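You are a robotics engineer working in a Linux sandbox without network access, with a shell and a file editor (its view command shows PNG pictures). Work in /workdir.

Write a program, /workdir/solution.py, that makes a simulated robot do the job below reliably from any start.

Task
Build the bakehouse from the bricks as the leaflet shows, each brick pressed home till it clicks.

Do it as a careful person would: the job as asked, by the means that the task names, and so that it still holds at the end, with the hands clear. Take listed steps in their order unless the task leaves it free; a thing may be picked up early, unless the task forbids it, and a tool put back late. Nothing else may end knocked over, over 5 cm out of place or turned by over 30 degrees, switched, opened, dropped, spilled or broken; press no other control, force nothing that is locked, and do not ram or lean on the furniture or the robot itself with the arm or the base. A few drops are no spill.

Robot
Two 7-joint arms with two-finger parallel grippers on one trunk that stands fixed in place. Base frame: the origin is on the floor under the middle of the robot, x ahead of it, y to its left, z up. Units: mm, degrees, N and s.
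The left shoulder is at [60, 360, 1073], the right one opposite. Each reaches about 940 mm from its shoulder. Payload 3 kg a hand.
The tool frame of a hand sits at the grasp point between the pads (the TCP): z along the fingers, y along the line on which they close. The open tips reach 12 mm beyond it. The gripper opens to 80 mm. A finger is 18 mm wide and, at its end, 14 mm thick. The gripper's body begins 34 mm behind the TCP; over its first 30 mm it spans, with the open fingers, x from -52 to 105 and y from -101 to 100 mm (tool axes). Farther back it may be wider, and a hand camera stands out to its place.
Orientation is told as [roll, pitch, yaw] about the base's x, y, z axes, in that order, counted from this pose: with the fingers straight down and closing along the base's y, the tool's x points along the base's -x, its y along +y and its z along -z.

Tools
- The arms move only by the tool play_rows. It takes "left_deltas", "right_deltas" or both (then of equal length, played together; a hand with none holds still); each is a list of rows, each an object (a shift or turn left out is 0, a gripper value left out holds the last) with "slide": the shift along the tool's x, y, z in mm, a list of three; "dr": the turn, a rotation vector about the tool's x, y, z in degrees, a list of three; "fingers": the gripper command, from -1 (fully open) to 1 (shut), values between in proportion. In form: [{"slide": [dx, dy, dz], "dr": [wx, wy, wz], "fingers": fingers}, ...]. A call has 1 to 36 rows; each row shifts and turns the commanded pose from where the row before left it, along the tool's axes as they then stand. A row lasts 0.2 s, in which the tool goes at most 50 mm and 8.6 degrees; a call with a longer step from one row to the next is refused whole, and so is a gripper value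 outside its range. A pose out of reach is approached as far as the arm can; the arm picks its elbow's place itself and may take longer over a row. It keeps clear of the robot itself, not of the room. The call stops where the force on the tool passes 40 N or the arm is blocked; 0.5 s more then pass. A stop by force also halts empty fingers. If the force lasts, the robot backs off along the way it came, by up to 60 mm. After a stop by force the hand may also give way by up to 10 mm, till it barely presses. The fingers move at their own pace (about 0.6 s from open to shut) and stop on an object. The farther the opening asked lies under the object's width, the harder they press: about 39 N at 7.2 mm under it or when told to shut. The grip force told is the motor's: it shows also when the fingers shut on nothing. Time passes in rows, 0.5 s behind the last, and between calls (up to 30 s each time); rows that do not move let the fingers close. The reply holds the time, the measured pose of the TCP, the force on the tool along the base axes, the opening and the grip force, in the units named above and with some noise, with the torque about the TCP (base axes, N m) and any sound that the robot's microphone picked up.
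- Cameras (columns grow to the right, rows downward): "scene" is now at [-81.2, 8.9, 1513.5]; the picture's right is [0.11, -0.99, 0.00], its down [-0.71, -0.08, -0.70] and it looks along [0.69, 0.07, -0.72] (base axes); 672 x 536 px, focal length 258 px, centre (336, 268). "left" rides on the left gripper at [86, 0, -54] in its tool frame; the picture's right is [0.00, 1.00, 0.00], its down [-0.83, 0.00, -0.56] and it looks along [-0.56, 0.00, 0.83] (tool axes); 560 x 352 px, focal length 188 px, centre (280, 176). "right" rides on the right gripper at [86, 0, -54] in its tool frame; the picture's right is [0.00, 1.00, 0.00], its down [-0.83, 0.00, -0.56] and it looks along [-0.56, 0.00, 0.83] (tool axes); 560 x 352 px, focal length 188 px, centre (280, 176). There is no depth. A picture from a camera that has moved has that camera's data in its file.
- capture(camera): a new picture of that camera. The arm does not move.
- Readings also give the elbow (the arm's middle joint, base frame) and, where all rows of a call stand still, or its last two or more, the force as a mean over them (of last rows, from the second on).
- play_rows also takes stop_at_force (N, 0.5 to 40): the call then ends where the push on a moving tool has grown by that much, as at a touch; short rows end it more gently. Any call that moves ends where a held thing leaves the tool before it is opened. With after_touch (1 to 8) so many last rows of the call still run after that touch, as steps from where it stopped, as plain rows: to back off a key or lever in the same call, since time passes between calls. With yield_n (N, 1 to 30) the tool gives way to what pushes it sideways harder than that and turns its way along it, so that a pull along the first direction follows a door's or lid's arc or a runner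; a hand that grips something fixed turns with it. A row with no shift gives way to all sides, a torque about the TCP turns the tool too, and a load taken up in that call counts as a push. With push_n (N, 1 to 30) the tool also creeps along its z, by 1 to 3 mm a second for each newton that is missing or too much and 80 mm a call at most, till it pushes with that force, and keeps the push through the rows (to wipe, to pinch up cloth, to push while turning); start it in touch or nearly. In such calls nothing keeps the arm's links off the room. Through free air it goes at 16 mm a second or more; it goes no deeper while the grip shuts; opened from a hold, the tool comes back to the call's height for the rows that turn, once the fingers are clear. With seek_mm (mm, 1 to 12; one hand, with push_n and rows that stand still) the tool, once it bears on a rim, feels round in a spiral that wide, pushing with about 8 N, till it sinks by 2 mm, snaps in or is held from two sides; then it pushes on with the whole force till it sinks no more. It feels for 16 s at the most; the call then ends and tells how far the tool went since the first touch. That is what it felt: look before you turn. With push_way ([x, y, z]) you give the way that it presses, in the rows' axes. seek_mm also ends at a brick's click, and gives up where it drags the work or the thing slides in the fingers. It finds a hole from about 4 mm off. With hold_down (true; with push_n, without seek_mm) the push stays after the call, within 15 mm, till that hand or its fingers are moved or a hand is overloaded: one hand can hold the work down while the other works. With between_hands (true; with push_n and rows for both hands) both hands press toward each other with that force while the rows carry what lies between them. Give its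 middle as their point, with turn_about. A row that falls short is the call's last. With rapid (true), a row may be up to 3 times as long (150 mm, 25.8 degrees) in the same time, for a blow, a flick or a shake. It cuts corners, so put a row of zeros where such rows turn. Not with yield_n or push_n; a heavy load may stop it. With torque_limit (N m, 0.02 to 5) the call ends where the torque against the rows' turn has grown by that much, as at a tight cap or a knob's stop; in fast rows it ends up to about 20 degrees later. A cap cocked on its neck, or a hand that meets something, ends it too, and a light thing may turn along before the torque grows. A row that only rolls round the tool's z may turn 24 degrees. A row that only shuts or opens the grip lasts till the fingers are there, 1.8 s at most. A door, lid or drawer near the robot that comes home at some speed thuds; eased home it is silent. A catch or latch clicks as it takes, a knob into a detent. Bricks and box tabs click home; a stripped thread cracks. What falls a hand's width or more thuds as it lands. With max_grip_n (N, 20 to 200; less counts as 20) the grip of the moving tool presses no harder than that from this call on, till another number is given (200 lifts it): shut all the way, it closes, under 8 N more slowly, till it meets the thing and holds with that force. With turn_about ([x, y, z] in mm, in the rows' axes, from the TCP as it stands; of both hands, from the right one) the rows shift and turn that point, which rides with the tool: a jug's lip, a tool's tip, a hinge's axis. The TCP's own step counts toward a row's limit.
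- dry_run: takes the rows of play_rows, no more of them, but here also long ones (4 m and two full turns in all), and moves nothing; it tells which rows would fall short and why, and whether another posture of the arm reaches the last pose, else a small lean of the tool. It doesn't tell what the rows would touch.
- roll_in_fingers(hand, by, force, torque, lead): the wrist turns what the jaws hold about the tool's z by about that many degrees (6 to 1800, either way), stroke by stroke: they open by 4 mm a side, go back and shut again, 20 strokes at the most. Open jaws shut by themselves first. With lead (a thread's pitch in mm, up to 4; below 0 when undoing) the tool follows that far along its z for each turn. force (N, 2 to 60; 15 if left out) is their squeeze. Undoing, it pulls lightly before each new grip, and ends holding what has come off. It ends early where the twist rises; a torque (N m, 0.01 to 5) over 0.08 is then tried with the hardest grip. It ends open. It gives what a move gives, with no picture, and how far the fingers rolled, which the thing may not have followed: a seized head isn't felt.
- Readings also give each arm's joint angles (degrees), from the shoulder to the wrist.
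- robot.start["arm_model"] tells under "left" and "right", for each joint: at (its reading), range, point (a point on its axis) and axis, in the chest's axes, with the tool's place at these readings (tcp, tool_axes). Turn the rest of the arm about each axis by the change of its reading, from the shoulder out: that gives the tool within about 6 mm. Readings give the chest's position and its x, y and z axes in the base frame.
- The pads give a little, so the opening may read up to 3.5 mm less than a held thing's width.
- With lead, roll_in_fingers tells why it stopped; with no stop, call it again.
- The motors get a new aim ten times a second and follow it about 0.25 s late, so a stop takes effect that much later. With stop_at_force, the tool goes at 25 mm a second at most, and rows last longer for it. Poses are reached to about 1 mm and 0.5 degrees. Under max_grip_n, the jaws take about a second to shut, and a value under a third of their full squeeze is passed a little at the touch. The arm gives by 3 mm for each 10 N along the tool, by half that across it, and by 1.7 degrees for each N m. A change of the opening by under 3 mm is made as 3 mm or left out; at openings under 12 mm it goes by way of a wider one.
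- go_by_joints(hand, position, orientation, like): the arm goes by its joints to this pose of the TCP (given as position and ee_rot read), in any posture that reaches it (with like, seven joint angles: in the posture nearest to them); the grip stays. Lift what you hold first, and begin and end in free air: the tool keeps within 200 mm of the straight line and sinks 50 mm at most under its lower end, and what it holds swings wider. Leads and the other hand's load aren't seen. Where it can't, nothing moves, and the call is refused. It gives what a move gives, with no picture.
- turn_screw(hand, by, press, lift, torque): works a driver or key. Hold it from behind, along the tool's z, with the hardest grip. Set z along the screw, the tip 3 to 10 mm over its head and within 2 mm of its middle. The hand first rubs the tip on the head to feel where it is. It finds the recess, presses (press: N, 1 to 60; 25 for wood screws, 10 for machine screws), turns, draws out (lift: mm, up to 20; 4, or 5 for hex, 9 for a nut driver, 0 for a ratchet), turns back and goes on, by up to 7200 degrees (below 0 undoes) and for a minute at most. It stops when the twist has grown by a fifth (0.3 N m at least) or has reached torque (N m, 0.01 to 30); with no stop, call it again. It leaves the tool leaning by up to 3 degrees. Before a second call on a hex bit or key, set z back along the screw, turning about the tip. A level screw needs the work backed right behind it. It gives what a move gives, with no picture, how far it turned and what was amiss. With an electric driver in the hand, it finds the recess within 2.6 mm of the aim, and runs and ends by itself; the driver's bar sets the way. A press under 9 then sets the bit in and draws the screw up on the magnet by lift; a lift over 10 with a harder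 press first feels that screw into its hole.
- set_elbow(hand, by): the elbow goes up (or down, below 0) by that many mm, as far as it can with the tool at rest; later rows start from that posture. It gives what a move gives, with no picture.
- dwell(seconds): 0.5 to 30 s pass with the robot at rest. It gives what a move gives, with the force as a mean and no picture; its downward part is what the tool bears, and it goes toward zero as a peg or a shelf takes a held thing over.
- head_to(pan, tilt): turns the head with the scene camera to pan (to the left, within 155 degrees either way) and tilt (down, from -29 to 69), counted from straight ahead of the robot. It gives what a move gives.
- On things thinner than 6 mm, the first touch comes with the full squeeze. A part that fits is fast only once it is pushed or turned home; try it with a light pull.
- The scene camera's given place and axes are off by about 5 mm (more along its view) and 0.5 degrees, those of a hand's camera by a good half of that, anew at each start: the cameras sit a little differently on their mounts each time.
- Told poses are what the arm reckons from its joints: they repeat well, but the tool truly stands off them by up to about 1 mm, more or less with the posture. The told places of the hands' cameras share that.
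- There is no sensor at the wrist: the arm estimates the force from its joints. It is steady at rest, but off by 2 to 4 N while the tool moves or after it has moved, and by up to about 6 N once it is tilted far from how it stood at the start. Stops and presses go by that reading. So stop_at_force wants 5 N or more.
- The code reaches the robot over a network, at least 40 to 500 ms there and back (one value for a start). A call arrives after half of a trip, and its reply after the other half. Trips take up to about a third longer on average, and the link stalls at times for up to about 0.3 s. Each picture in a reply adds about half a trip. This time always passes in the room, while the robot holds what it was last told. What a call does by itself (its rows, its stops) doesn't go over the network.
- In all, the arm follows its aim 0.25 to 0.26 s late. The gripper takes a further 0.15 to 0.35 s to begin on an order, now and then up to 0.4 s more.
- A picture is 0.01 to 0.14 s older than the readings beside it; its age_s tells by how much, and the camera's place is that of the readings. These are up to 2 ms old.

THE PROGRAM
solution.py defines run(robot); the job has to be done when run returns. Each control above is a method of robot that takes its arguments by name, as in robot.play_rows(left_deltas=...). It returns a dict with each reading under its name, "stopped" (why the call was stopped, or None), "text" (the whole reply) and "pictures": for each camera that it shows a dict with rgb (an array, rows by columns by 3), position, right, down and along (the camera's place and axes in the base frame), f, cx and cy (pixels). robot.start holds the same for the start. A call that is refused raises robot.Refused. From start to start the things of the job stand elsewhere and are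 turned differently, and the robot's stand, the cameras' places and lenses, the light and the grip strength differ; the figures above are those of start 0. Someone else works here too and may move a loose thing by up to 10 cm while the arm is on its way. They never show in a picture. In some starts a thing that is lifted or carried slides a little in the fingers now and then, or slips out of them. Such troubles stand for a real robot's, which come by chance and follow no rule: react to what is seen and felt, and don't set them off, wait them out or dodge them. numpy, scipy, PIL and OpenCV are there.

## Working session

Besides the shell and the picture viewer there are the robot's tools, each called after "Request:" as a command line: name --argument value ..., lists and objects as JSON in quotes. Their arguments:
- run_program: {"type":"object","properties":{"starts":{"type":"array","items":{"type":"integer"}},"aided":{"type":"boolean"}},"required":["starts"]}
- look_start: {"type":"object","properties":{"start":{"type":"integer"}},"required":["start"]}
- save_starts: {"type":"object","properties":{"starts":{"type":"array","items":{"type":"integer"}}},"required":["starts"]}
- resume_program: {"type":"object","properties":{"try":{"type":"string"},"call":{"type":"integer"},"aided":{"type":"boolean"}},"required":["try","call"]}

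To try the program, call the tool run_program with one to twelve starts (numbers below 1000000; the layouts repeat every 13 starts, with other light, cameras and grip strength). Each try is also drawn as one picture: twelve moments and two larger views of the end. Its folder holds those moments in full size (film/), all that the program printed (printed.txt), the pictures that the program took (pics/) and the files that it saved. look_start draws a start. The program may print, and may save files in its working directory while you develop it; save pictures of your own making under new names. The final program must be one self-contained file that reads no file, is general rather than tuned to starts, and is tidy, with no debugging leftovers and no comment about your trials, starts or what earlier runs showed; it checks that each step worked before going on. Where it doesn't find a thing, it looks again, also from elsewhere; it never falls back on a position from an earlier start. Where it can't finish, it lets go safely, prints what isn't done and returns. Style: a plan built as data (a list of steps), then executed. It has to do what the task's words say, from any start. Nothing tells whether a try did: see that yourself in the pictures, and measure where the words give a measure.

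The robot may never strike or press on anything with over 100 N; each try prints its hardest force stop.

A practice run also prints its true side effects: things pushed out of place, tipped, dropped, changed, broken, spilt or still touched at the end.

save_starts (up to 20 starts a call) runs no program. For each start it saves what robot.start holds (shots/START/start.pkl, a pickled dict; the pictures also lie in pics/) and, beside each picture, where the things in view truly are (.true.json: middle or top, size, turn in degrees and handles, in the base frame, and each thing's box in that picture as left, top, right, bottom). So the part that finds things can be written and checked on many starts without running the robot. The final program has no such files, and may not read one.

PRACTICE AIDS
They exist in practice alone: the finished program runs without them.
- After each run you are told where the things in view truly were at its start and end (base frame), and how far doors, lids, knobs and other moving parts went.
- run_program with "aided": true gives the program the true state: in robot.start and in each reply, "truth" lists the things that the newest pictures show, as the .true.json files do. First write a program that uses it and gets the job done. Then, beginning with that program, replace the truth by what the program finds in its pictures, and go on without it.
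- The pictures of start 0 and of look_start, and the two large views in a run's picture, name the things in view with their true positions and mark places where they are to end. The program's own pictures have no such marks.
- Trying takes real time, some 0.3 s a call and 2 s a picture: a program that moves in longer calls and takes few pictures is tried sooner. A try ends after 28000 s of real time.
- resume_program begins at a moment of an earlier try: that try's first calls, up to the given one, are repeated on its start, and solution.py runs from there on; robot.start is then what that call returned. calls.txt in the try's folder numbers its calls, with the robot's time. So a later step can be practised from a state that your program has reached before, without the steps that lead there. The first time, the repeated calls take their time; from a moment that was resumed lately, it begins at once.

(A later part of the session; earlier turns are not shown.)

View /workdir/pics/a.png

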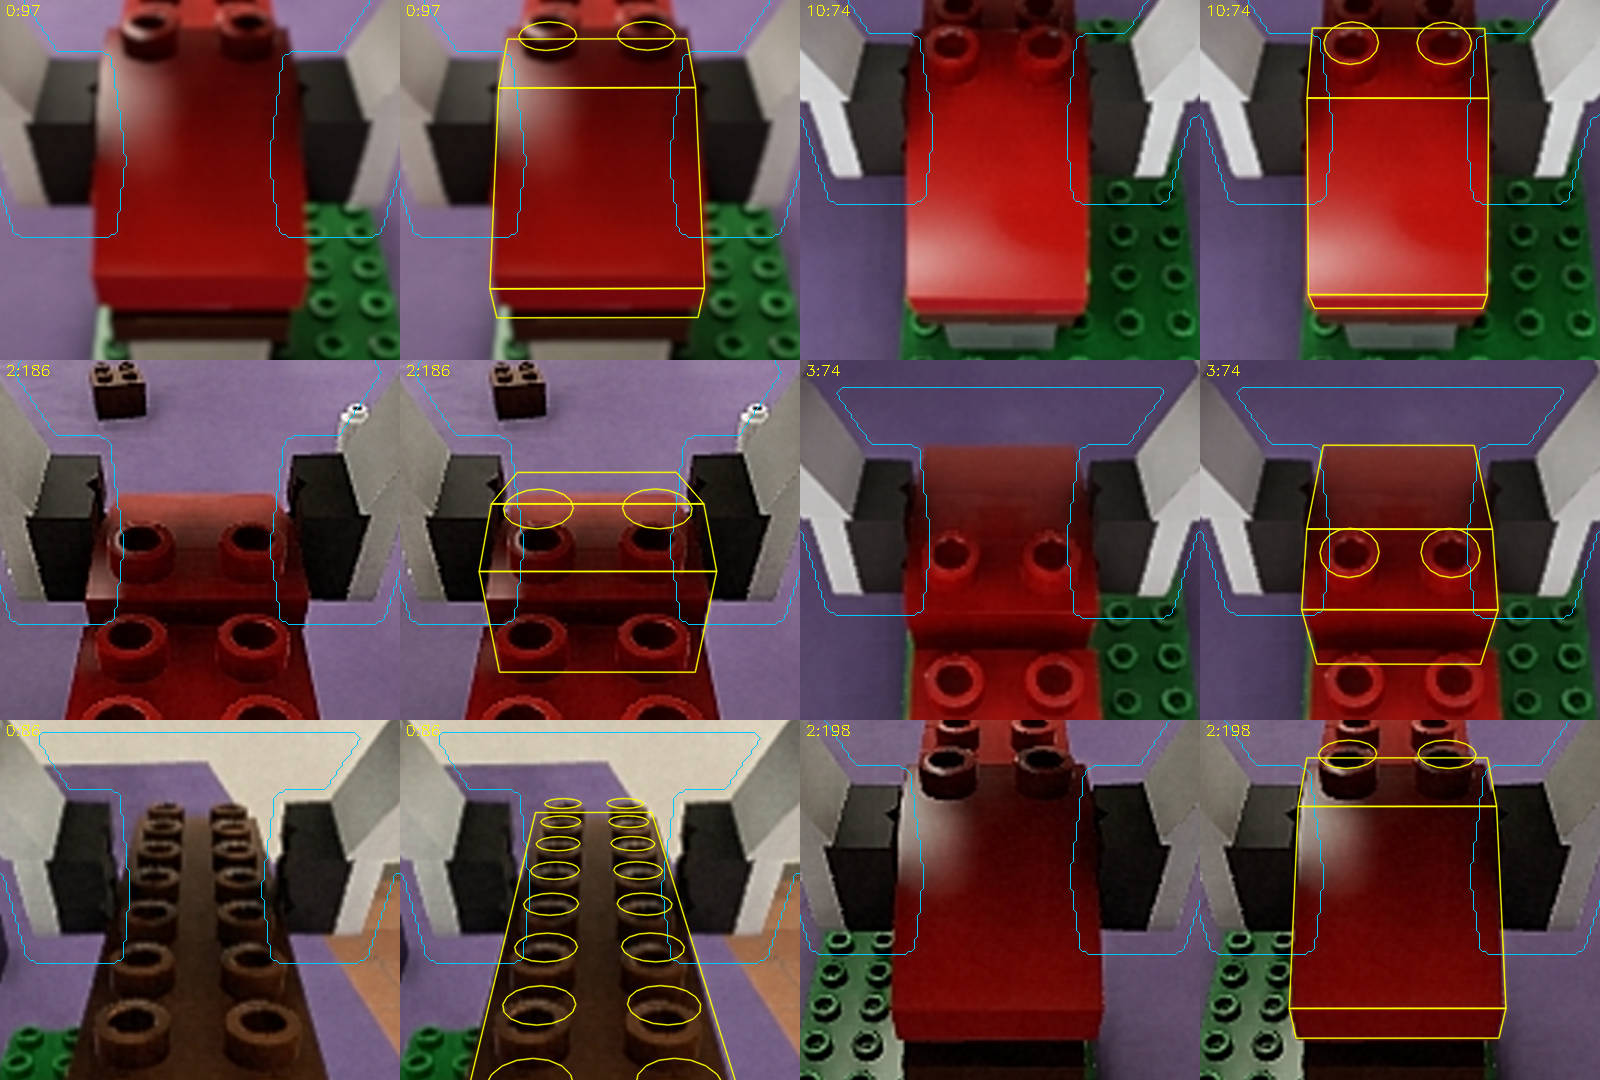

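```bash
cd /workdir && wc -l src/*.py && cat src/a_model.py src/b_vision.py
```

```text
  184 src/a_model.py
  440 src/b_vision.py
  209 src/c_arm.py
  151 src/d_map.py
  305 src/e_planner.py
  467 src/f_builder.py
 1756 total
"""Builds the brick bakehouse of the leaflet with two arms and their hand cameras.

Units are mm and degrees. A pose is a 4 x 4 matrix. A part's frame sits in the middle of its
underside, x along its length (down the slope, if it has one) and z up.
"""
from collections import Counter, namedtuple
from functools import lru_cache
from itertools import product

import cv2
import numpy as np
from scipy.optimize import least_squares
from scipy.spatial import ConvexHull
from scipy.spatial.transform import Rotation

# ------------------------------------------------------------------------------------------
# Geometry


def pose(xyz=(0, 0, 0), turn=(0, 0, 0)):
    matrix = np.eye(4)
    matrix[:3, :3] = Rotation.from_rotvec(turn, degrees=True).as_matrix()
    matrix[:3, 3] = xyz
    return matrix


def flat(x, y, z, yaw=0.0):
    return pose((x, y, z), (0, 0, yaw))


def six(matrix):
    """A pose as its shift and its rotation vector."""
    return np.r_[matrix[:3, 3], Rotation.from_matrix(matrix[:3, :3]).as_rotvec(degrees=True)]


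def shifted(matrix, by):
    return pose(by) @ matrix


def at_height(matrix, z):
    return shifted(matrix, (0, 0, z - matrix[2, 3]))


def carry(matrix, points):
    return np.asarray(points, float) @ matrix[:3, :3].T + matrix[:3, 3]


def yaw_of(matrix):
    return np.degrees(np.arctan2(matrix[1, 0], matrix[0, 0]))


def level(matrix, z):
    """A pose laid flat at a height."""
    return flat(*matrix[:2, 3], z, yaw_of(matrix))


def wrap(angle, period=360.0):
    return (angle + period / 2) % period - period / 2


def corners(xs, ys, zs):
    return np.array([(x, y, z) for x in xs for y in ys for z in zs], float)


def hull(points):
    return cv2.convexHull(np.asarray(points, np.float32)[:, :2].copy())[:, 0]


inv = np.linalg.inv
norm = np.linalg.norm

# ------------------------------------------------------------------------------------------
# The parts

PITCH, BRICK, PLATE, PLAY, LIP = 16.0, 19.2, 6.4, 0.2, 6.7
STUD_HEIGHT, STUD_RADIUS, HOLE_RADIUS, HOLE_DEPTH = 4.2, 4.68, 2.85, 3.8
TOP, SIDES, SLANT, STUD_WALLS, STUD_TOP, HOLE_WALL, HOLE_FLOOR, SHADES = 0, 1, 5, 6, 10, 11, 12, 13
CIRCLE = np.array([(np.cos(a), np.sin(a), 0) for a in np.linspace(0, 2 * np.pi, 17)])


class Solid:
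    """Faces in drawing order, each with the number of the shade it takes."""

    def __init__(self):
        self.faces = []
        self.holes = np.zeros((0, 3))

    def add(self, polygons, shade):
        polygons = np.array(polygons, float)
        normal = np.cross(polygons[0], np.roll(polygons[0], -1, 0)).sum(0)
        self.faces.append((polygons, normal, shade))

    def add_prism(self, profile, y0, y1):
        """A profile in x and z, anticlockwise, drawn out along y."""
        edges = list(zip(profile, profile[1:] + profile[:1]))
        for (x0, z0), (x1, z1) in sorted(edges, key=lambda e: -e[1][0] + e[0][0]):
            shade = (SIDES + 2 + (z1 > z0) if x0 == x1 else TOP if z0 == z1 and x1 < x0 else SLANT)
            self.add([[(x0, y0, z0), (x0, y1, z0), (x1, y1, z1), (x1, y0, z1)]], shade)
        self.add([[(x, y0, z) for x, z in profile]], SIDES)
        self.add([[(x, y1, z) for x, z in profile[::-1]]], SIDES + 1)
        return self

    def add_cylinders(self, feet, radius, height, wall_shade, top_shade):
        rim, up = feet[:, None] + CIRCLE * radius, np.array([0, 0, height])
        for i in range(16):
            self.add(np.stack([rim[:, i], rim[:, i + 1], rim[:, i + 1] + up, rim[:, i] + up], 1),
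                     wall_shade + i // 4)
        self.add(rim[:, :-1] + up, top_shade)


class Kind(Solid):
    """One kind of part: its looks and its measures."""

    def __init__(self, name, colour, long, wide, height, form="block"):
        super().__init__()
        self.name, self.colour, self.height, self.form = name, colour, height, form
        self.half = a, b = long * PITCH / 2 - PLAY, wide * PITCH / 2 - PLAY
        self.period = {"slope": 360, "round": 30}.get(form, 90 if long == wide else 180)
        columns = 1 if form == "slope" else long
        studs = np.array([((i - (long - 1) / 2) * PITCH, (j - (wide - 1) / 2) * PITCH, height)
                          for i in range(columns) for j in range(wide)])
        if form == "round":
            self.add_cylinders(np.zeros((1, 3)), a, height, SIDES, TOP)
        else:
            profile = [(-a, 0), (a, 0), (a, height), (-a, height)]
            if form == "slope":
                profile[2:3] = [(a, LIP), (PITCH - PLAY - a, height)]
            if form == "arch":
                profile[1:1] = [(-32 * np.cos(t), 12.8 * np.sin(t)) for t in np.linspace(0, np.pi, 11)]
            self.add_prism(profile, -b, b)
        self.add_cylinders(studs, STUD_RADIUS, STUD_HEIGHT, STUD_WALLS, STUD_TOP)
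        self.holes = studs + (0, 0, STUD_HEIGHT)
        self.add(self.holes[:, None] + CIRCLE[:-1] * HOLE_RADIUS, HOLE_WALL)
        points = np.concatenate([polygons.reshape(-1, 3) for polygons, _, _ in self.faces])
        self.shell = points[ConvexHull(points).vertices]
        top = height + STUD_HEIGHT
        self.box = corners((-a, a), (-b, b), (0, top))
        low, ridge = (LIP + 1, 13 - a) if form == "slope" else (top, 0)
        self.column = np.array([(x, y, z) for y in (-b, b)
                                for x, z in ((-a, -200), (a, -200), (a, low), (ridge, top), (-a, top))])
        self.slant = np.array([top - low, 0, a - ridge]) / np.hypot(top - low, a - ridge)

    def stances(self, at):
        """The poses in which the part looks just as it does in the given one."""
        return [at @ flat(0, 0, 0, yaw) for yaw in range(0, 360, self.period)]


BASE = Kind("green base plate", "green", 10, 6, PLATE)
ORANGE = Kind("orange plate", "orange", 2, 2, PLATE)
GREY = Kind("grey brick", "grey", 2, 2, BRICK)
ARCH = Kind("white arch", "white", 6, 2, BRICK, "arch")
WHITE = Kind("white brick", "white", 2, 2, BRICK)
BEAM = Kind("long brown plate", "brown", 8, 2, PLATE)
RED = Kind("red brick", "red", 2, 2, BRICK)
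ROOF = Kind("red slope", "red", 3, 2, BRICK, "slope")
BLACK = Kind("black brick", "black", 2, 2, BRICK)
BROWN = Kind("brown brick", "brown", 2, 2, BRICK)
ROUND = Kind("white round brick", "white", 1, 1, BRICK, "round")
YELLOW = Kind("yellow slope", "yellow", 2, 2, BRICK, "slope")
KINDS = [BASE, ORANGE, GREY, ARCH, WHITE, BEAM, RED, ROOF, BLACK, BROWN, ROUND, YELLOW]
UNKNOWN = Kind("unknown thing", None, 3, 3, 30)
PAD = Solid().add_prism([(-9, -5), (9, -5), (9, 12.5), (-9, 12.5)], -4.7, 4.7)

# ------------------------------------------------------------------------------------------
# The plan: the leaflet's steps on the base plate, each part with its pose in the plate's frame

Step = namedtuple("Step", "number kind at")
PLAN = [
    Step(2, ORANGE, flat(-16, 16, 6.4)),
    Step(3, GREY, flat(-48, 16, 6.4)),
    Step(3, GREY, flat(16, 16, 6.4)),
    Step(4, ARCH, flat(-16, 16, 25.6)),
    Step(5, WHITE, flat(-48, 16, 44.8)),
    Step(5, WHITE, flat(16, 16, 44.8)),
    Step(6, BEAM, flat(-16, 16, 64.0)),
    Step(7, RED, flat(-16, 16, 70.4)),
    Step(7, ROOF, flat(-56, 16, 70.4, 180)),
    Step(7, ROOF, flat(24, 16, 70.4)),
    Step(8, BLACK, flat(-16, 16, 89.6)),
    Step(9, BROWN, flat(64, -32, 6.4)),
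    Step(10, ROUND, flat(-8, 24, 108.8)),
    Step(10, YELLOW, flat(64, -32, 25.6)),
]

# ------------------------------------------------------------------------------------------
# Pictures

CAMERA_IN_TOOL = pose((86.3, 0, -54.1)) @ pose(turn=(0, 0, 90)) @ pose(turn=(-34.2, 0, 0))
UNSEEN, TABLE, GREENISH, NEUTRAL, REDDISH, WARM = range(6)
ON_TABLE = (10, 10, 1, 0, 0, 10)
FINE = 4  # drawings are made this many times finer than the picture


def blur(image, sigma):
    return cv2.GaussianBlur(image, (0, 0), sigma)


def weighted_blur(image, weight, sigma):
    weight = weight.astype(np.float32)
    return blur(image * weight[..., None], sigma) / (blur(weight, sigma)[..., None] + 1e-12)


def disc(radius):
    return cv2.getStructuringElement(cv2.MORPH_ELLIPSE, (2 * int(radius) + 1,) * 2)


def grown(mask, radius):
    return cv2.dilate(np.uint8(mask), disc(radius)) > 0


def opened(mask, radius):
    return cv2.morphologyEx(np.uint8(mask), cv2.MORPH_OPEN, disc(radius)) > 0


def pixels_of(mask):
    return cv2.findNonZero(np.uint8(mask))[:, 0] + 0.5


def finger_pieces(width):
    """Convex pieces that cover both fingers, in the tool frame."""
    pieces = []
    for side in (-1, 1):
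        def ys(inner, outer):
            return side * (width / 2 + inner), side * (width / 2 + outer)
        pieces += [corners((-9.5, 9.5), ys(0, 14.5), (-5.5, 13)),
                   np.r_[corners((-10, 10), ys(8, 15), (-5,)), corners((-12, 12), ys(17, 27), (-22,))],
                   corners((-12, 12), ys(10, 27), (-40, -19))]
    return pieces


class View:
    """A hand camera's picture, with its pixels sorted into colour families."""

    def __init__(self, picture, mount, width):
        self.rgb = picture["rgb"].astype(np.float32)
        self.focal, self.centre = picture["f"], np.array([picture["cx"], picture["cy"]])
        self.size = np.array(self.rgb.shape[1::-1])
        axes = np.stack([picture["right"], picture["down"], picture["along"]], 1)
        self.told = pose(picture["position"], Rotation.from_matrix(axes).as_rotvec(degrees=True))
        self.tool = self.told @ inv(CAMERA_IN_TOOL)
        self.width = width
        self.use_mount(mount)
        self.sort_colours()

    def use_mount(self, mount):
        self.camera = self.told @ mount
        self.eye = self.camera[:3, 3]
        self.from_base = inv(self.camera)
        pieces = finger_pieces(self.width) + [corners((-22, 22), (-105, 105), (-45, -31))]
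        self.hand = self.cover([carry(self.tool, piece) for piece in pieces], 3)

    def project(self, points):
        seen = carry(self.from_base, points)
        return seen[..., :2] / np.maximum(seen[..., 2:], 5) * self.focal + self.centre

    def on_plane(self, pixels, z):
        flat_rays = (np.asarray(pixels, float) - self.centre) / self.focal
        rays = np.concatenate([flat_rays, np.ones_like(flat_rays[..., :1])], -1) @ self.camera[:3, :3].T
        return self.eye + rays * (z - self.eye[2]) / np.minimum(rays[..., 2:], -1e-3)

    def cover(self, pieces, margin=0):
        """The pixels that convex pieces (points in the base frame) cover."""
        mask = np.zeros(self.size[::-1], np.uint8)
        for piece in pieces:
            cv2.fillConvexPoly(mask, np.round((hull(self.project(piece)) - 0.5) * 8).astype(np.int32), 1, shift=3)
        return cv2.dilate(mask, disc(margin)) > 0

    @property
    def blind(self):
        """The pixels that tell nothing about the table: the hand, the room and the picture's rim."""
        return self.hand | grown(np.pad(self.over_table[1:-1, 1:-1] == 0, 1, constant_values=True), 1)

    def sort_colours(self):
        """The purple table top serves as the reference that takes the colour cast out. A blurred
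        edge pixel goes to the table or to the part, whichever makes up most of its colour."""
        smooth = blur(self.rgb, 0.6)
        red, green, blue = np.log(smooth + 8).transpose(2, 0, 1)
        purple = ((red + blue) / 2 - green > 0.14) & (blue > green + 0.03) & (red < blue + 0.35) & ~self.hand
        reference = np.median(smooth[purple], 0) if purple.sum() > 500 else (118, 96, 133)
        smooth = smooth / np.float32(reference) * np.float32((120, 90, 150))
        self.logs = np.log(smooth + 8)
        family = self.families(self.logs)
        other = opened(family != TABLE, 1)
        near = grown(other, 3)
        ground = weighted_blur(smooth, ~near + 1e-4 * ~other, 4)
        part = weighted_blur(smooth, other * norm(smooth - ground, axis=-1) ** 2, 1.3)
        share = ((smooth - ground) * (part - ground)).sum(-1) / (norm(part - ground, axis=-1) ** 2 + 1)
        on_top = ~grown(~other, 1) | other & (share > 0.3) | near & (share > 0.5)
        gaps = [cv2.distanceTransform(np.uint8(~opened(family == f, 2 if f == REDDISH else 1)), cv2.DIST_L2, 3)
                for f in range(GREENISH, WARM + 1)]
        self.family = np.where(on_top, GREENISH + np.argmin(gaps, 0), TABLE).astype(np.uint8)
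        bare = opened(~on_top & ~self.hand, 5)
        self.over_table = np.zeros(bare.shape, np.uint8)
        if bare.any():
            cv2.fillConvexPoly(self.over_table, np.int32(hull(pixels_of(bare))), 1)

    def families(self, logs):
        a, b = self.chroma(logs)
        return np.select([logs.max(-1) < 3.6, (logs[..., 2] > 3.9) & (0.45 * a + 0.89 * b > 0.21) & (a < 0.45) & (a > -0.05), a < -0.16,
                          (np.hypot(a, b) < 0.27) | (b > a), b > -0.45 * a], [NEUTRAL, TABLE, GREENISH, NEUTRAL, REDDISH], WARM)

    @staticmethod
    def chroma(logs):
        return logs[..., 0] - logs[..., 1] - 0.09, logs[..., 2] - logs[..., 1] - 0.13

    def colour_of(self, patch):
        """The name of a patch's colour. Glare pales it, so its most saturated pixels give the hue."""
        inner = next(core for core in (~grown(~patch, 2), ~grown(~patch, 1), patch) if core.sum() >= min(12, patch.sum()))
        ground = grown(patch, 12) & ~grown(patch, 5) & (self.family == TABLE)
        logs = self.logs[inner] - (np.median(self.logs[ground].mean(1)) if ground.any() else 4.75)
        a, b = self.chroma(logs)
        saturation = np.hypot(a, b)
        if np.percentile(saturation, 85) < 0.3:
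            dark, light = np.percentile(logs.mean(1), (15, 80))
            return "white" if light > 0.37 else "black" if dark < -1.25 else "grey"
        vivid = saturation >= np.median(saturation)
        hue = np.degrees(np.median(np.arctan2(-b[vivid], a[vivid])))
        if abs(hue) > 105:
            return "green"
        if hue < 20 and np.percentile(saturation, 85) > 0.75:
            return "red"
        if np.median(logs[:, 0]) < 0.08:
            return "brown" if hue > 0 and np.percentile(logs[:, 0], 85) > -1.0 else "black"
        return "yellow" if hue > 70 else "orange"

    def from_above(self, image, z, origin, shape, step):
        """An image laid out on the level z: columns run along x, rows along y."""
        grid = np.array([[step, 0, origin[0]], [0, step, origin[1]], [0, 0, z], [0, 0, 1]])
        lens = np.array([[self.focal, 0, self.centre[0] - 0.5], [0, self.focal, self.centre[1] - 0.5], [0, 0, 1]])
        to_pixels = lens @ self.from_base[:3] @ grid
        laid = cv2.warpPerspective(image.astype(np.float32), to_pixels, shape,
                                   flags=cv2.INTER_LINEAR | cv2.WARP_INVERSE_MAP)
        columns, rows = np.meshgrid(np.arange(shape[0]), np.arange(shape[1]))
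        return laid * (to_pixels[2, 0] * columns + to_pixels[2, 1] * rows + to_pixels[2, 2] > 1)


def match_outline(view, kind, patch, hidden, guess, radius, yaw_range):
    """The place and yaw near a guessed pose at which a part's outline best covers a patch."""
< truncated lines 347-358 >
...1
    laid = view.from_above(evidence, z, middle - (inner + reach) * step, (2 * (inner + reach) + 1,) * 2, step)
    best = (-np.inf, guess)
    for turn, outline in zip(turns, outlines):
        stamp = np.zeros((2 * inner + 1,) * 2, np.uint8)
        cv2.fillConvexPoly(stamp, np.round((outline / step + inner) * 8).astype(np.int32), 1, shift=3)
        scores = cv2.matchTemplate(laid, stamp.astype(np.float32), cv2.TM_CCORR)
        top = scores.max()
        if top > best[0]:
            rows, columns = np.nonzero(scores >= top - 0.002 * abs(top))
            place = middle + (np.array([columns.mean(), rows.mean()]) - reach) * step
            best = (top, shifted(turn, (*place, guess[2, 3])))
    return best[1]


def fit_rim(view, kind, patch, hidden, guess, leeway):
    """Refines a part's pose until its outline runs along the border between a patch and the table."""
    table = (view.family == TABLE) & ~hidden & ~patch
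    rim = [pixels_of(border) + half
           for border, half in (((patch[:, 1:] & table[:, :-1]) | (patch[:, :-1] & table[:, 1:]), (0.5, 0)),
                                ((patch[1:] & table[:-1]) | (patch[:-1] & table[1:]), (0, 0.5))) if border.any()]
    if sum(map(len, rim)) < 20:
        return guess
    rim = np.concatenate(rim)
    rim = rim[::len(rim) // 250 + 1]
    spread = np.diag(leeway)[np.flatnonzero(leeway)]

    def placed(values):
        change = values @ spread
        return guess @ pose(change[:3], change[3:])

    def errors(values):
        pixels = view.project(carry(placed(values), kind.shell))
        outline = pixels[cv2.convexHull(np.float32(pixels), returnPoints=False)[:, 0]]
        normals = (np.roll(outline, -1, 0) - outline)[:, ::-1] * (1, -1)
        normals /= norm(normals, axis=1, keepdims=True) + 1e-9
        outside = (rim @ normals.T - (outline * normals).sum(1)).max(1)
        return np.r_[np.arcsinh(outside - 0.7), 2 * values]

    return placed(least_squares(errors, np.zeros(len(spread)), loss="soft_l1", x_scale=0.1, max_nfev=20, ftol=1e-4).x)


def draw(canvas, solid, placed, focal, centre, first_shade):
    """Paints a solid's shade numbers; placed is its pose in the camera frame."""
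    def paint(polygons, shade):
        seen = carry(placed, polygons)
        seen = seen[seen[..., 2].min(1) > 10]
        if len(seen):
            pixels = (seen[..., :2] / seen[..., 2:] * focal + centre) * FINE - 0.5
            cv2.fillPoly(canvas, list(np.round(pixels * 16).astype(np.int32)), int(first_shade + shade), shift=4)

    eye = inv(placed)[:3, 3]
    for polygons, normal, shade in solid.faces:
        facing = (eye - polygons[:, 0]) @ normal > 0
        if facing.any():
            paint(polygons[facing], shade)
    sight = eye - solid.holes
    slip = sight[:, :2] * HOLE_DEPTH / (np.abs(sight[:, 2:]) + HOLE_DEPTH)
    shows = (norm(slip, axis=1) < 1.9 * HOLE_RADIUS) & (sight[:, 2] > 0)
    if shows.any():
        slip = slip[shows]
        angles = (np.arctan2(slip[:, 1:], slip[:, :1])
                  + np.arccos(norm(slip, axis=1, keepdims=True) / 2 / HOLE_RADIUS) * np.linspace(-1, 1, 7))
        arc = np.stack([np.cos(angles), np.sin(angles)], -1) * HOLE_RADIUS
        floor = np.concatenate([arc, slip[:, None] - arc[:, 1:-1]], 1)
        paint(solid.holes[shows][:, None] + np.pad(floor, ((0, 0), (0, 0), (0, 1))), HOLE_FLOOR)


Fit = namedtuple("Fit", "pose information misfit")


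def fit_looks(view, group, guess, leeway, scales, hidden, behind=(), prior=None):
    """Refines the pose of a rigid group of parts until its drawing matches the picture.

    group lists (kind, pose in the group), behind lists (solid, pose in the base frame) in drawing
    order. leeway gives the spread of the six pose values about the prior (0 holds one fixed).
    The faces' colours are fitted too, and only local contrast counts, so shadows and glare do not.
    """
    leeway = np.array(leeway, float)
    free = np.flatnonzero(leeway)
    prior = guess if prior is None else prior
    points = np.concatenate([carry(at, kind.box) for kind, at in group])
    pixels = view.project(carry(guess, points))
    low = np.clip(pixels.min(0) - 12, 0, view.size - 24).astype(int)
    high = np.clip(pixels.max(0) + 12, low + 24, view.size).astype(int)
    window = np.s_[low[1]:high[1], low[0]:high[0]]
    size = tuple(int(n) for n in high - low)
    usable = ~hidden[window]
    eye = carry(inv(guess), view.eye)
    group = sorted(group, key=lambda part: (round(part[1][2, 3]), -norm(part[1][:3, 3] - eye)))
    backdrop = np.zeros((size[1] * FINE, size[0] * FINE), np.uint8)
    for i, (solid, at) in enumerate(behind):
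        draw(backdrop, solid, view.from_base @ at, view.focal, view.centre - low, 1 + i * SHADES)
    own = 1 + len(behind) * SHADES
    mm_per_pixel = norm(eye - points.mean(0)) / view.focal
    nudges = 0.6 * mm_per_pixel * np.r_[np.ones(3), np.full(3, 57.3 / norm(points, axis=1).mean())]

    def drawing(at):
        canvas = backdrop.copy()
        for i, (kind, local) in enumerate(group):
            draw(canvas, kind, view.from_base @ at @ local, view.focal, view.centre - low, own + i * SHADES)
        return canvas

    def shrunk(image):
        return cv2.resize(image, size, interpolation=cv2.INTER_AREA).astype(np.float32)

    result = Fit(guess, None, 1.0)
    for scale in scales:
        soft = np.hypot(scale, 0.6)
        canvas = drawing(result.pose)
        seen = blur(view.rgb[window], scale)
        near = cv2.dilate(shrunk(cv2.compare(canvas, own, cv2.CMP_GE)), disc(2 * scale + 2)) > 0
        near &= usable
        if near.sum() < 40:
            return Fit(guess, None, 1.0)
        shades = np.flatnonzero(cv2.calcHist([canvas], [0], None, [256], [0, 256]))
        shares = np.stack([blur(shrunk(cv2.compare(canvas, int(s), cv2.CMP_EQ)), soft)[near] / 255 for s in shades], 1)
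        kernel = (int(6 * soft + 2) | 1,) * 2
        weight = near.astype(np.float32)[..., None]

        def local_mean(image):
            def spread(values):
                return cv2.blur(cv2.blur(values, kernel), kernel).reshape(values.shape)
            return spread(image * weight) / (spread(weight) + 1e-4)

        for _ in range(2):
            weighted = shares * weight[near]
            means = weighted.T @ seen[near] / (weighted.sum(0)[:, None] + 1e-6)
            colours = np.linalg.solve(weighted.T @ shares + 0.3 * np.eye(len(shades)),
                                      weighted.T @ seen[near] + 0.3 * means)
            model = np.zeros_like(seen)
            model[near] = shares @ colours
            seen_detail, model_detail = seen - local_mean(seen), model - local_mean(model)
            gain = np.clip((local_mean(seen_detail * model_detail) + 10) / (local_mean(model_detail ** 2) + 10), 0, 3)
            residual = seen_detail - gain * model_detail
            error = local_mean((residual ** 2).sum(-1, keepdims=True))
            weight = near[..., None] / (1 + error / (3 * np.median(error[near]) + 4))
        palette = np.zeros((256, 1, 3), np.uint8)
        palette[shades, 0] = np.clip(0.8 * colours + 20, 0, 255)
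        slopes = []
        for i in free:
            nudge = np.eye(6)[i] * nudges[i] * soft
            ahead, back = (shrunk(cv2.applyColorMap(drawing(result.pose @ pose(d[:3], d[3:])), palette))
                           for d in (nudge, -nudge))
            change = blur(ahead - back, soft) / (0.8 * 2 * nudge[i])
            slopes.append((gain * (change - local_mean(change)))[near].ravel())
        slopes, weights, errors = np.array(slopes, float), np.repeat(weight[near], 3), residual[near].ravel()
        weights = weights / (np.average(errors ** 2, weights=weights) * 12 * np.pi * soft ** 2 + 1e-6)
        information = np.zeros((6, 6))
        information[np.ix_(free, free)] = (slopes * weights) @ slopes.T
        stiffness = leeway[free] ** -2
        step = np.zeros(6)
        step[free] = np.linalg.solve(information[np.ix_(free, free)] + np.diag(stiffness),
                                     slopes @ (weights * errors) - stiffness * six(inv(prior) @ result.pose)[free])
        misfit = np.sqrt((errors ** 2).sum() / ((seen_detail[near] ** 2).sum() + 1e-6))
        result = Fit(result.pose @ pose(step[:3], step[3:]), information, misfit)
    return result


Sighting = namedtuple("Sighting", "kind pose score distance patch cut")


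def patches_of(mask):
    mask = cv2.morphologyEx(np.uint8(mask), cv2.MORPH_CLOSE, disc(1))
    contours = cv2.findContours(np.uint8(opened(mask, 2)), cv2.RETR_EXTERNAL, cv2.CHAIN_APPROX_SIMPLE)[0]
    return [cv2.drawContours(np.zeros_like(mask), [contour], 0, 1, -1) > 0 for contour in contours]


def readings_of(view, patch, table, hidden):
    """The parts that would explain a patch, the best first."""
    outline = hull(view.on_plane(hull(pixels_of(patch)), table + 10))
    middle = flat(*(outline.max(0) + outline.min(0)) / 2, table)
    distance = norm(middle[:3, 3] - view.eye)
    if (not 120 < cv2.contourArea(outline) < 32000 or np.ptp(outline, axis=0).max() > 300
            or distance > 2.2 * (view.eye[2] - table)):
        return []
    colour = view.colour_of(patch)
    cut = grown(patch, 3)[hidden].any()
    readings = [Sighting(UNKNOWN, middle, 0.65, distance, patch, cut)]
    for kind in KINDS:
        if kind.colour == colour:
            at = match_outline(view, kind, patch, hidden, middle, 14, kind.period / 2)
            at = fit_rim(view, kind, patch, hidden, at, ON_TABLE)
            drawn = view.cover([carry(at, kind.shell)])
            shown = drawn & (patch | ~hidden & (view.family == TABLE))
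            whole = shown.sum() / (cv2.contourArea(hull(view.project(carry(at, kind.shell)))) + 1)
            score = (shown & patch).sum() / (shown | patch).sum() * min(1, whole + 0.12)
            readings.append(Sighting(kind, at, score, distance, patch, cut))
    return sorted(readings, key=lambda reading: -reading.score)


def sight_parts(view, table, hidden):
    """What lies on the table in one picture; a patch that no part fits is an unknown thing."""
    sightings = []
    for patch in patches_of((view.family != TABLE) & ~hidden):
        found = readings_of(view, patch, table, hidden)[:1]
        if found and found[0].score < 0.78:
            pieces = [piece for family in range(GREENISH, WARM + 1) for piece in patches_of(patch & (view.family == family))]
            split = [s for piece in pieces if len(pieces) > 1 for s in readings_of(view, piece, table, hidden)[:1]]
            if any(s.score > found[0].score + 0.1 for s in split):
                found = split
        sightings += [s for s in found if not s.cut or s.score > 0.78 and s.kind is not ROUND]
    return sightings


def examine(view, sighting, table, hidden):
    """Fits a sighted part closely. Kinds and turns with a like outline are told apart by their looks."""
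    trials = []
    for reading in readings_of(view, sighting.patch, table, hidden):
        kind = reading.kind
        if kind is not UNKNOWN and reading.score > sighting.score - 0.12:
            turns = (0, 180) if kind is ROOF else (0, 90, 180, 270) if kind is YELLOW else (0,)
            for turn in turns:
                guess = match_outline(view, kind, sighting.patch, hidden, reading.pose @ flat(0, 0, 0, turn), 12, 20)
                guess = fit_rim(view, kind, sighting.patch, hidden, guess, ON_TABLE)
                trials.append((kind, fit_looks(view, [(kind, np.eye(4))], guess, ON_TABLE, (1.4, 0.9), hidden)))
    if not trials:
        return UNKNOWN, Fit(sighting.pose, None, 1.0)
    kind, fit = min(trials, key=lambda trial: trial[1].misfit)
    return kind, fit_looks(view, [(kind, np.eye(4))], fit.pose, ON_TABLE, (0.8, 0.7), hidden)


def measure(view, group, guess, hidden, leeway, radius=15, yaw_range=9):
    """Fits the first part of a group, with the rest on it, within a radius of a guessed pose.
    Returns None for a poor fit; one that glare spoils still counts if the outline agrees."""
    kind, scales = group[0][0], (1.2, 0.8, 0.7)
    stuff = view.family == GREENISH if kind is BASE else view.family != TABLE
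    rough = guess
    if radius:
        near = view.cover([carry(guess, kind.shell)])
        patches = [patch for patch in patches_of(stuff & ~hidden) if (patch & near).sum() > 0.15 * patch.sum()]
        if not patches:
            return None
        patch = np.any(patches, 0) & stuff
        outside = hidden | (view.family != TABLE) & ~patch
        rough = match_outline(view, kind, patch, outside, guess, radius, yaw_range)
        rough = fit_rim(view, kind, patch, outside, rough, np.multiply(leeway, (1, 1, 1, 0, 0, 1)))
        scales = (2.2, 1.6) + scales
    fit = fit_looks(view, group, rough, leeway, scales, hidden, prior=level(rough, guess[2, 3]))
    drawn = view.cover([carry(fit.pose, kind.shell)])
    shown = ~hidden & ~view.cover([carry(fit.pose @ at, other.shell) for other, at in group[1:]], 2)
    wrong = ~grown(~drawn, 2) & (view.family == TABLE) | grown(drawn, 8) & ~grown(drawn, 4) & stuff
    return fit if fit.misfit < (0.88 if (wrong & shown).sum() < 0.02 * (drawn & shown).sum() else 0.45) else None


def gauge_table(view):
    """The table's height, from how large the base plate looks; None unless all of it is in view."""
    for patch in sorted(patches_of((view.family == GREENISH) & ~view.blind), key=np.sum)[-1:]:
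        middle, sides, yaw = cv2.minAreaRect(hull(view.on_plane(hull(pixels_of(patch)), view.eye[2] - 300)))
        if 1.3 < max(sides) / min(sides) < 2 and not grown(patch, 3)[view.blind].any():
            scale = np.sqrt(4 * np.prod(BASE.half) / np.prod(sides))
            place = view.eye + scale * 1.04 * (np.r_[middle, view.eye[2] - 300] - view.eye) - (0, 0, PLATE)
            guess = flat(*place, yaw + 90 * (sides[0] < sides[1]))
            fit = measure(view, [(BASE, np.eye(4))], guess, view.blind, (30, 30, 30, 0, 0, 10))
            return fit and fit.pose[2, 3]
    return None


def solve_mount(sights, guess, doubt):
    """From fits of one part in several views: how the camera really sits on its mount, the part's
    pose, and how badly the views disagree. doubt is how far the guessed height may be off."""
    floor = np.diag((0.3, 0.3, 0.3, 0.7, 0.7, 0.25)) ** 2
    roots = [inv(np.linalg.cholesky(inv(fit.information + 0.01 * np.eye(6)) + floor)) for _, fit in sights]

    def unpack(values):
        return pose(values[:3], values[3:6]), guess @ flat(*values[6:])

    def errors(values):
        mount, at = unpack(values)
        return np.concatenate([root @ six(inv(view.told @ mount @ view.from_base @ fit.pose) @ at)
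                               for root, (view, fit) in zip(roots, sights)]
                              + [values / (3, 3, 5, 0.4, 0.4, 0.4, 100, 100, doubt, 100)])

    result = least_squares(errors, np.zeros(10), loss="soft_l1")
    return *unpack(result.x), np.sqrt(np.mean(result.fun ** 2))
```

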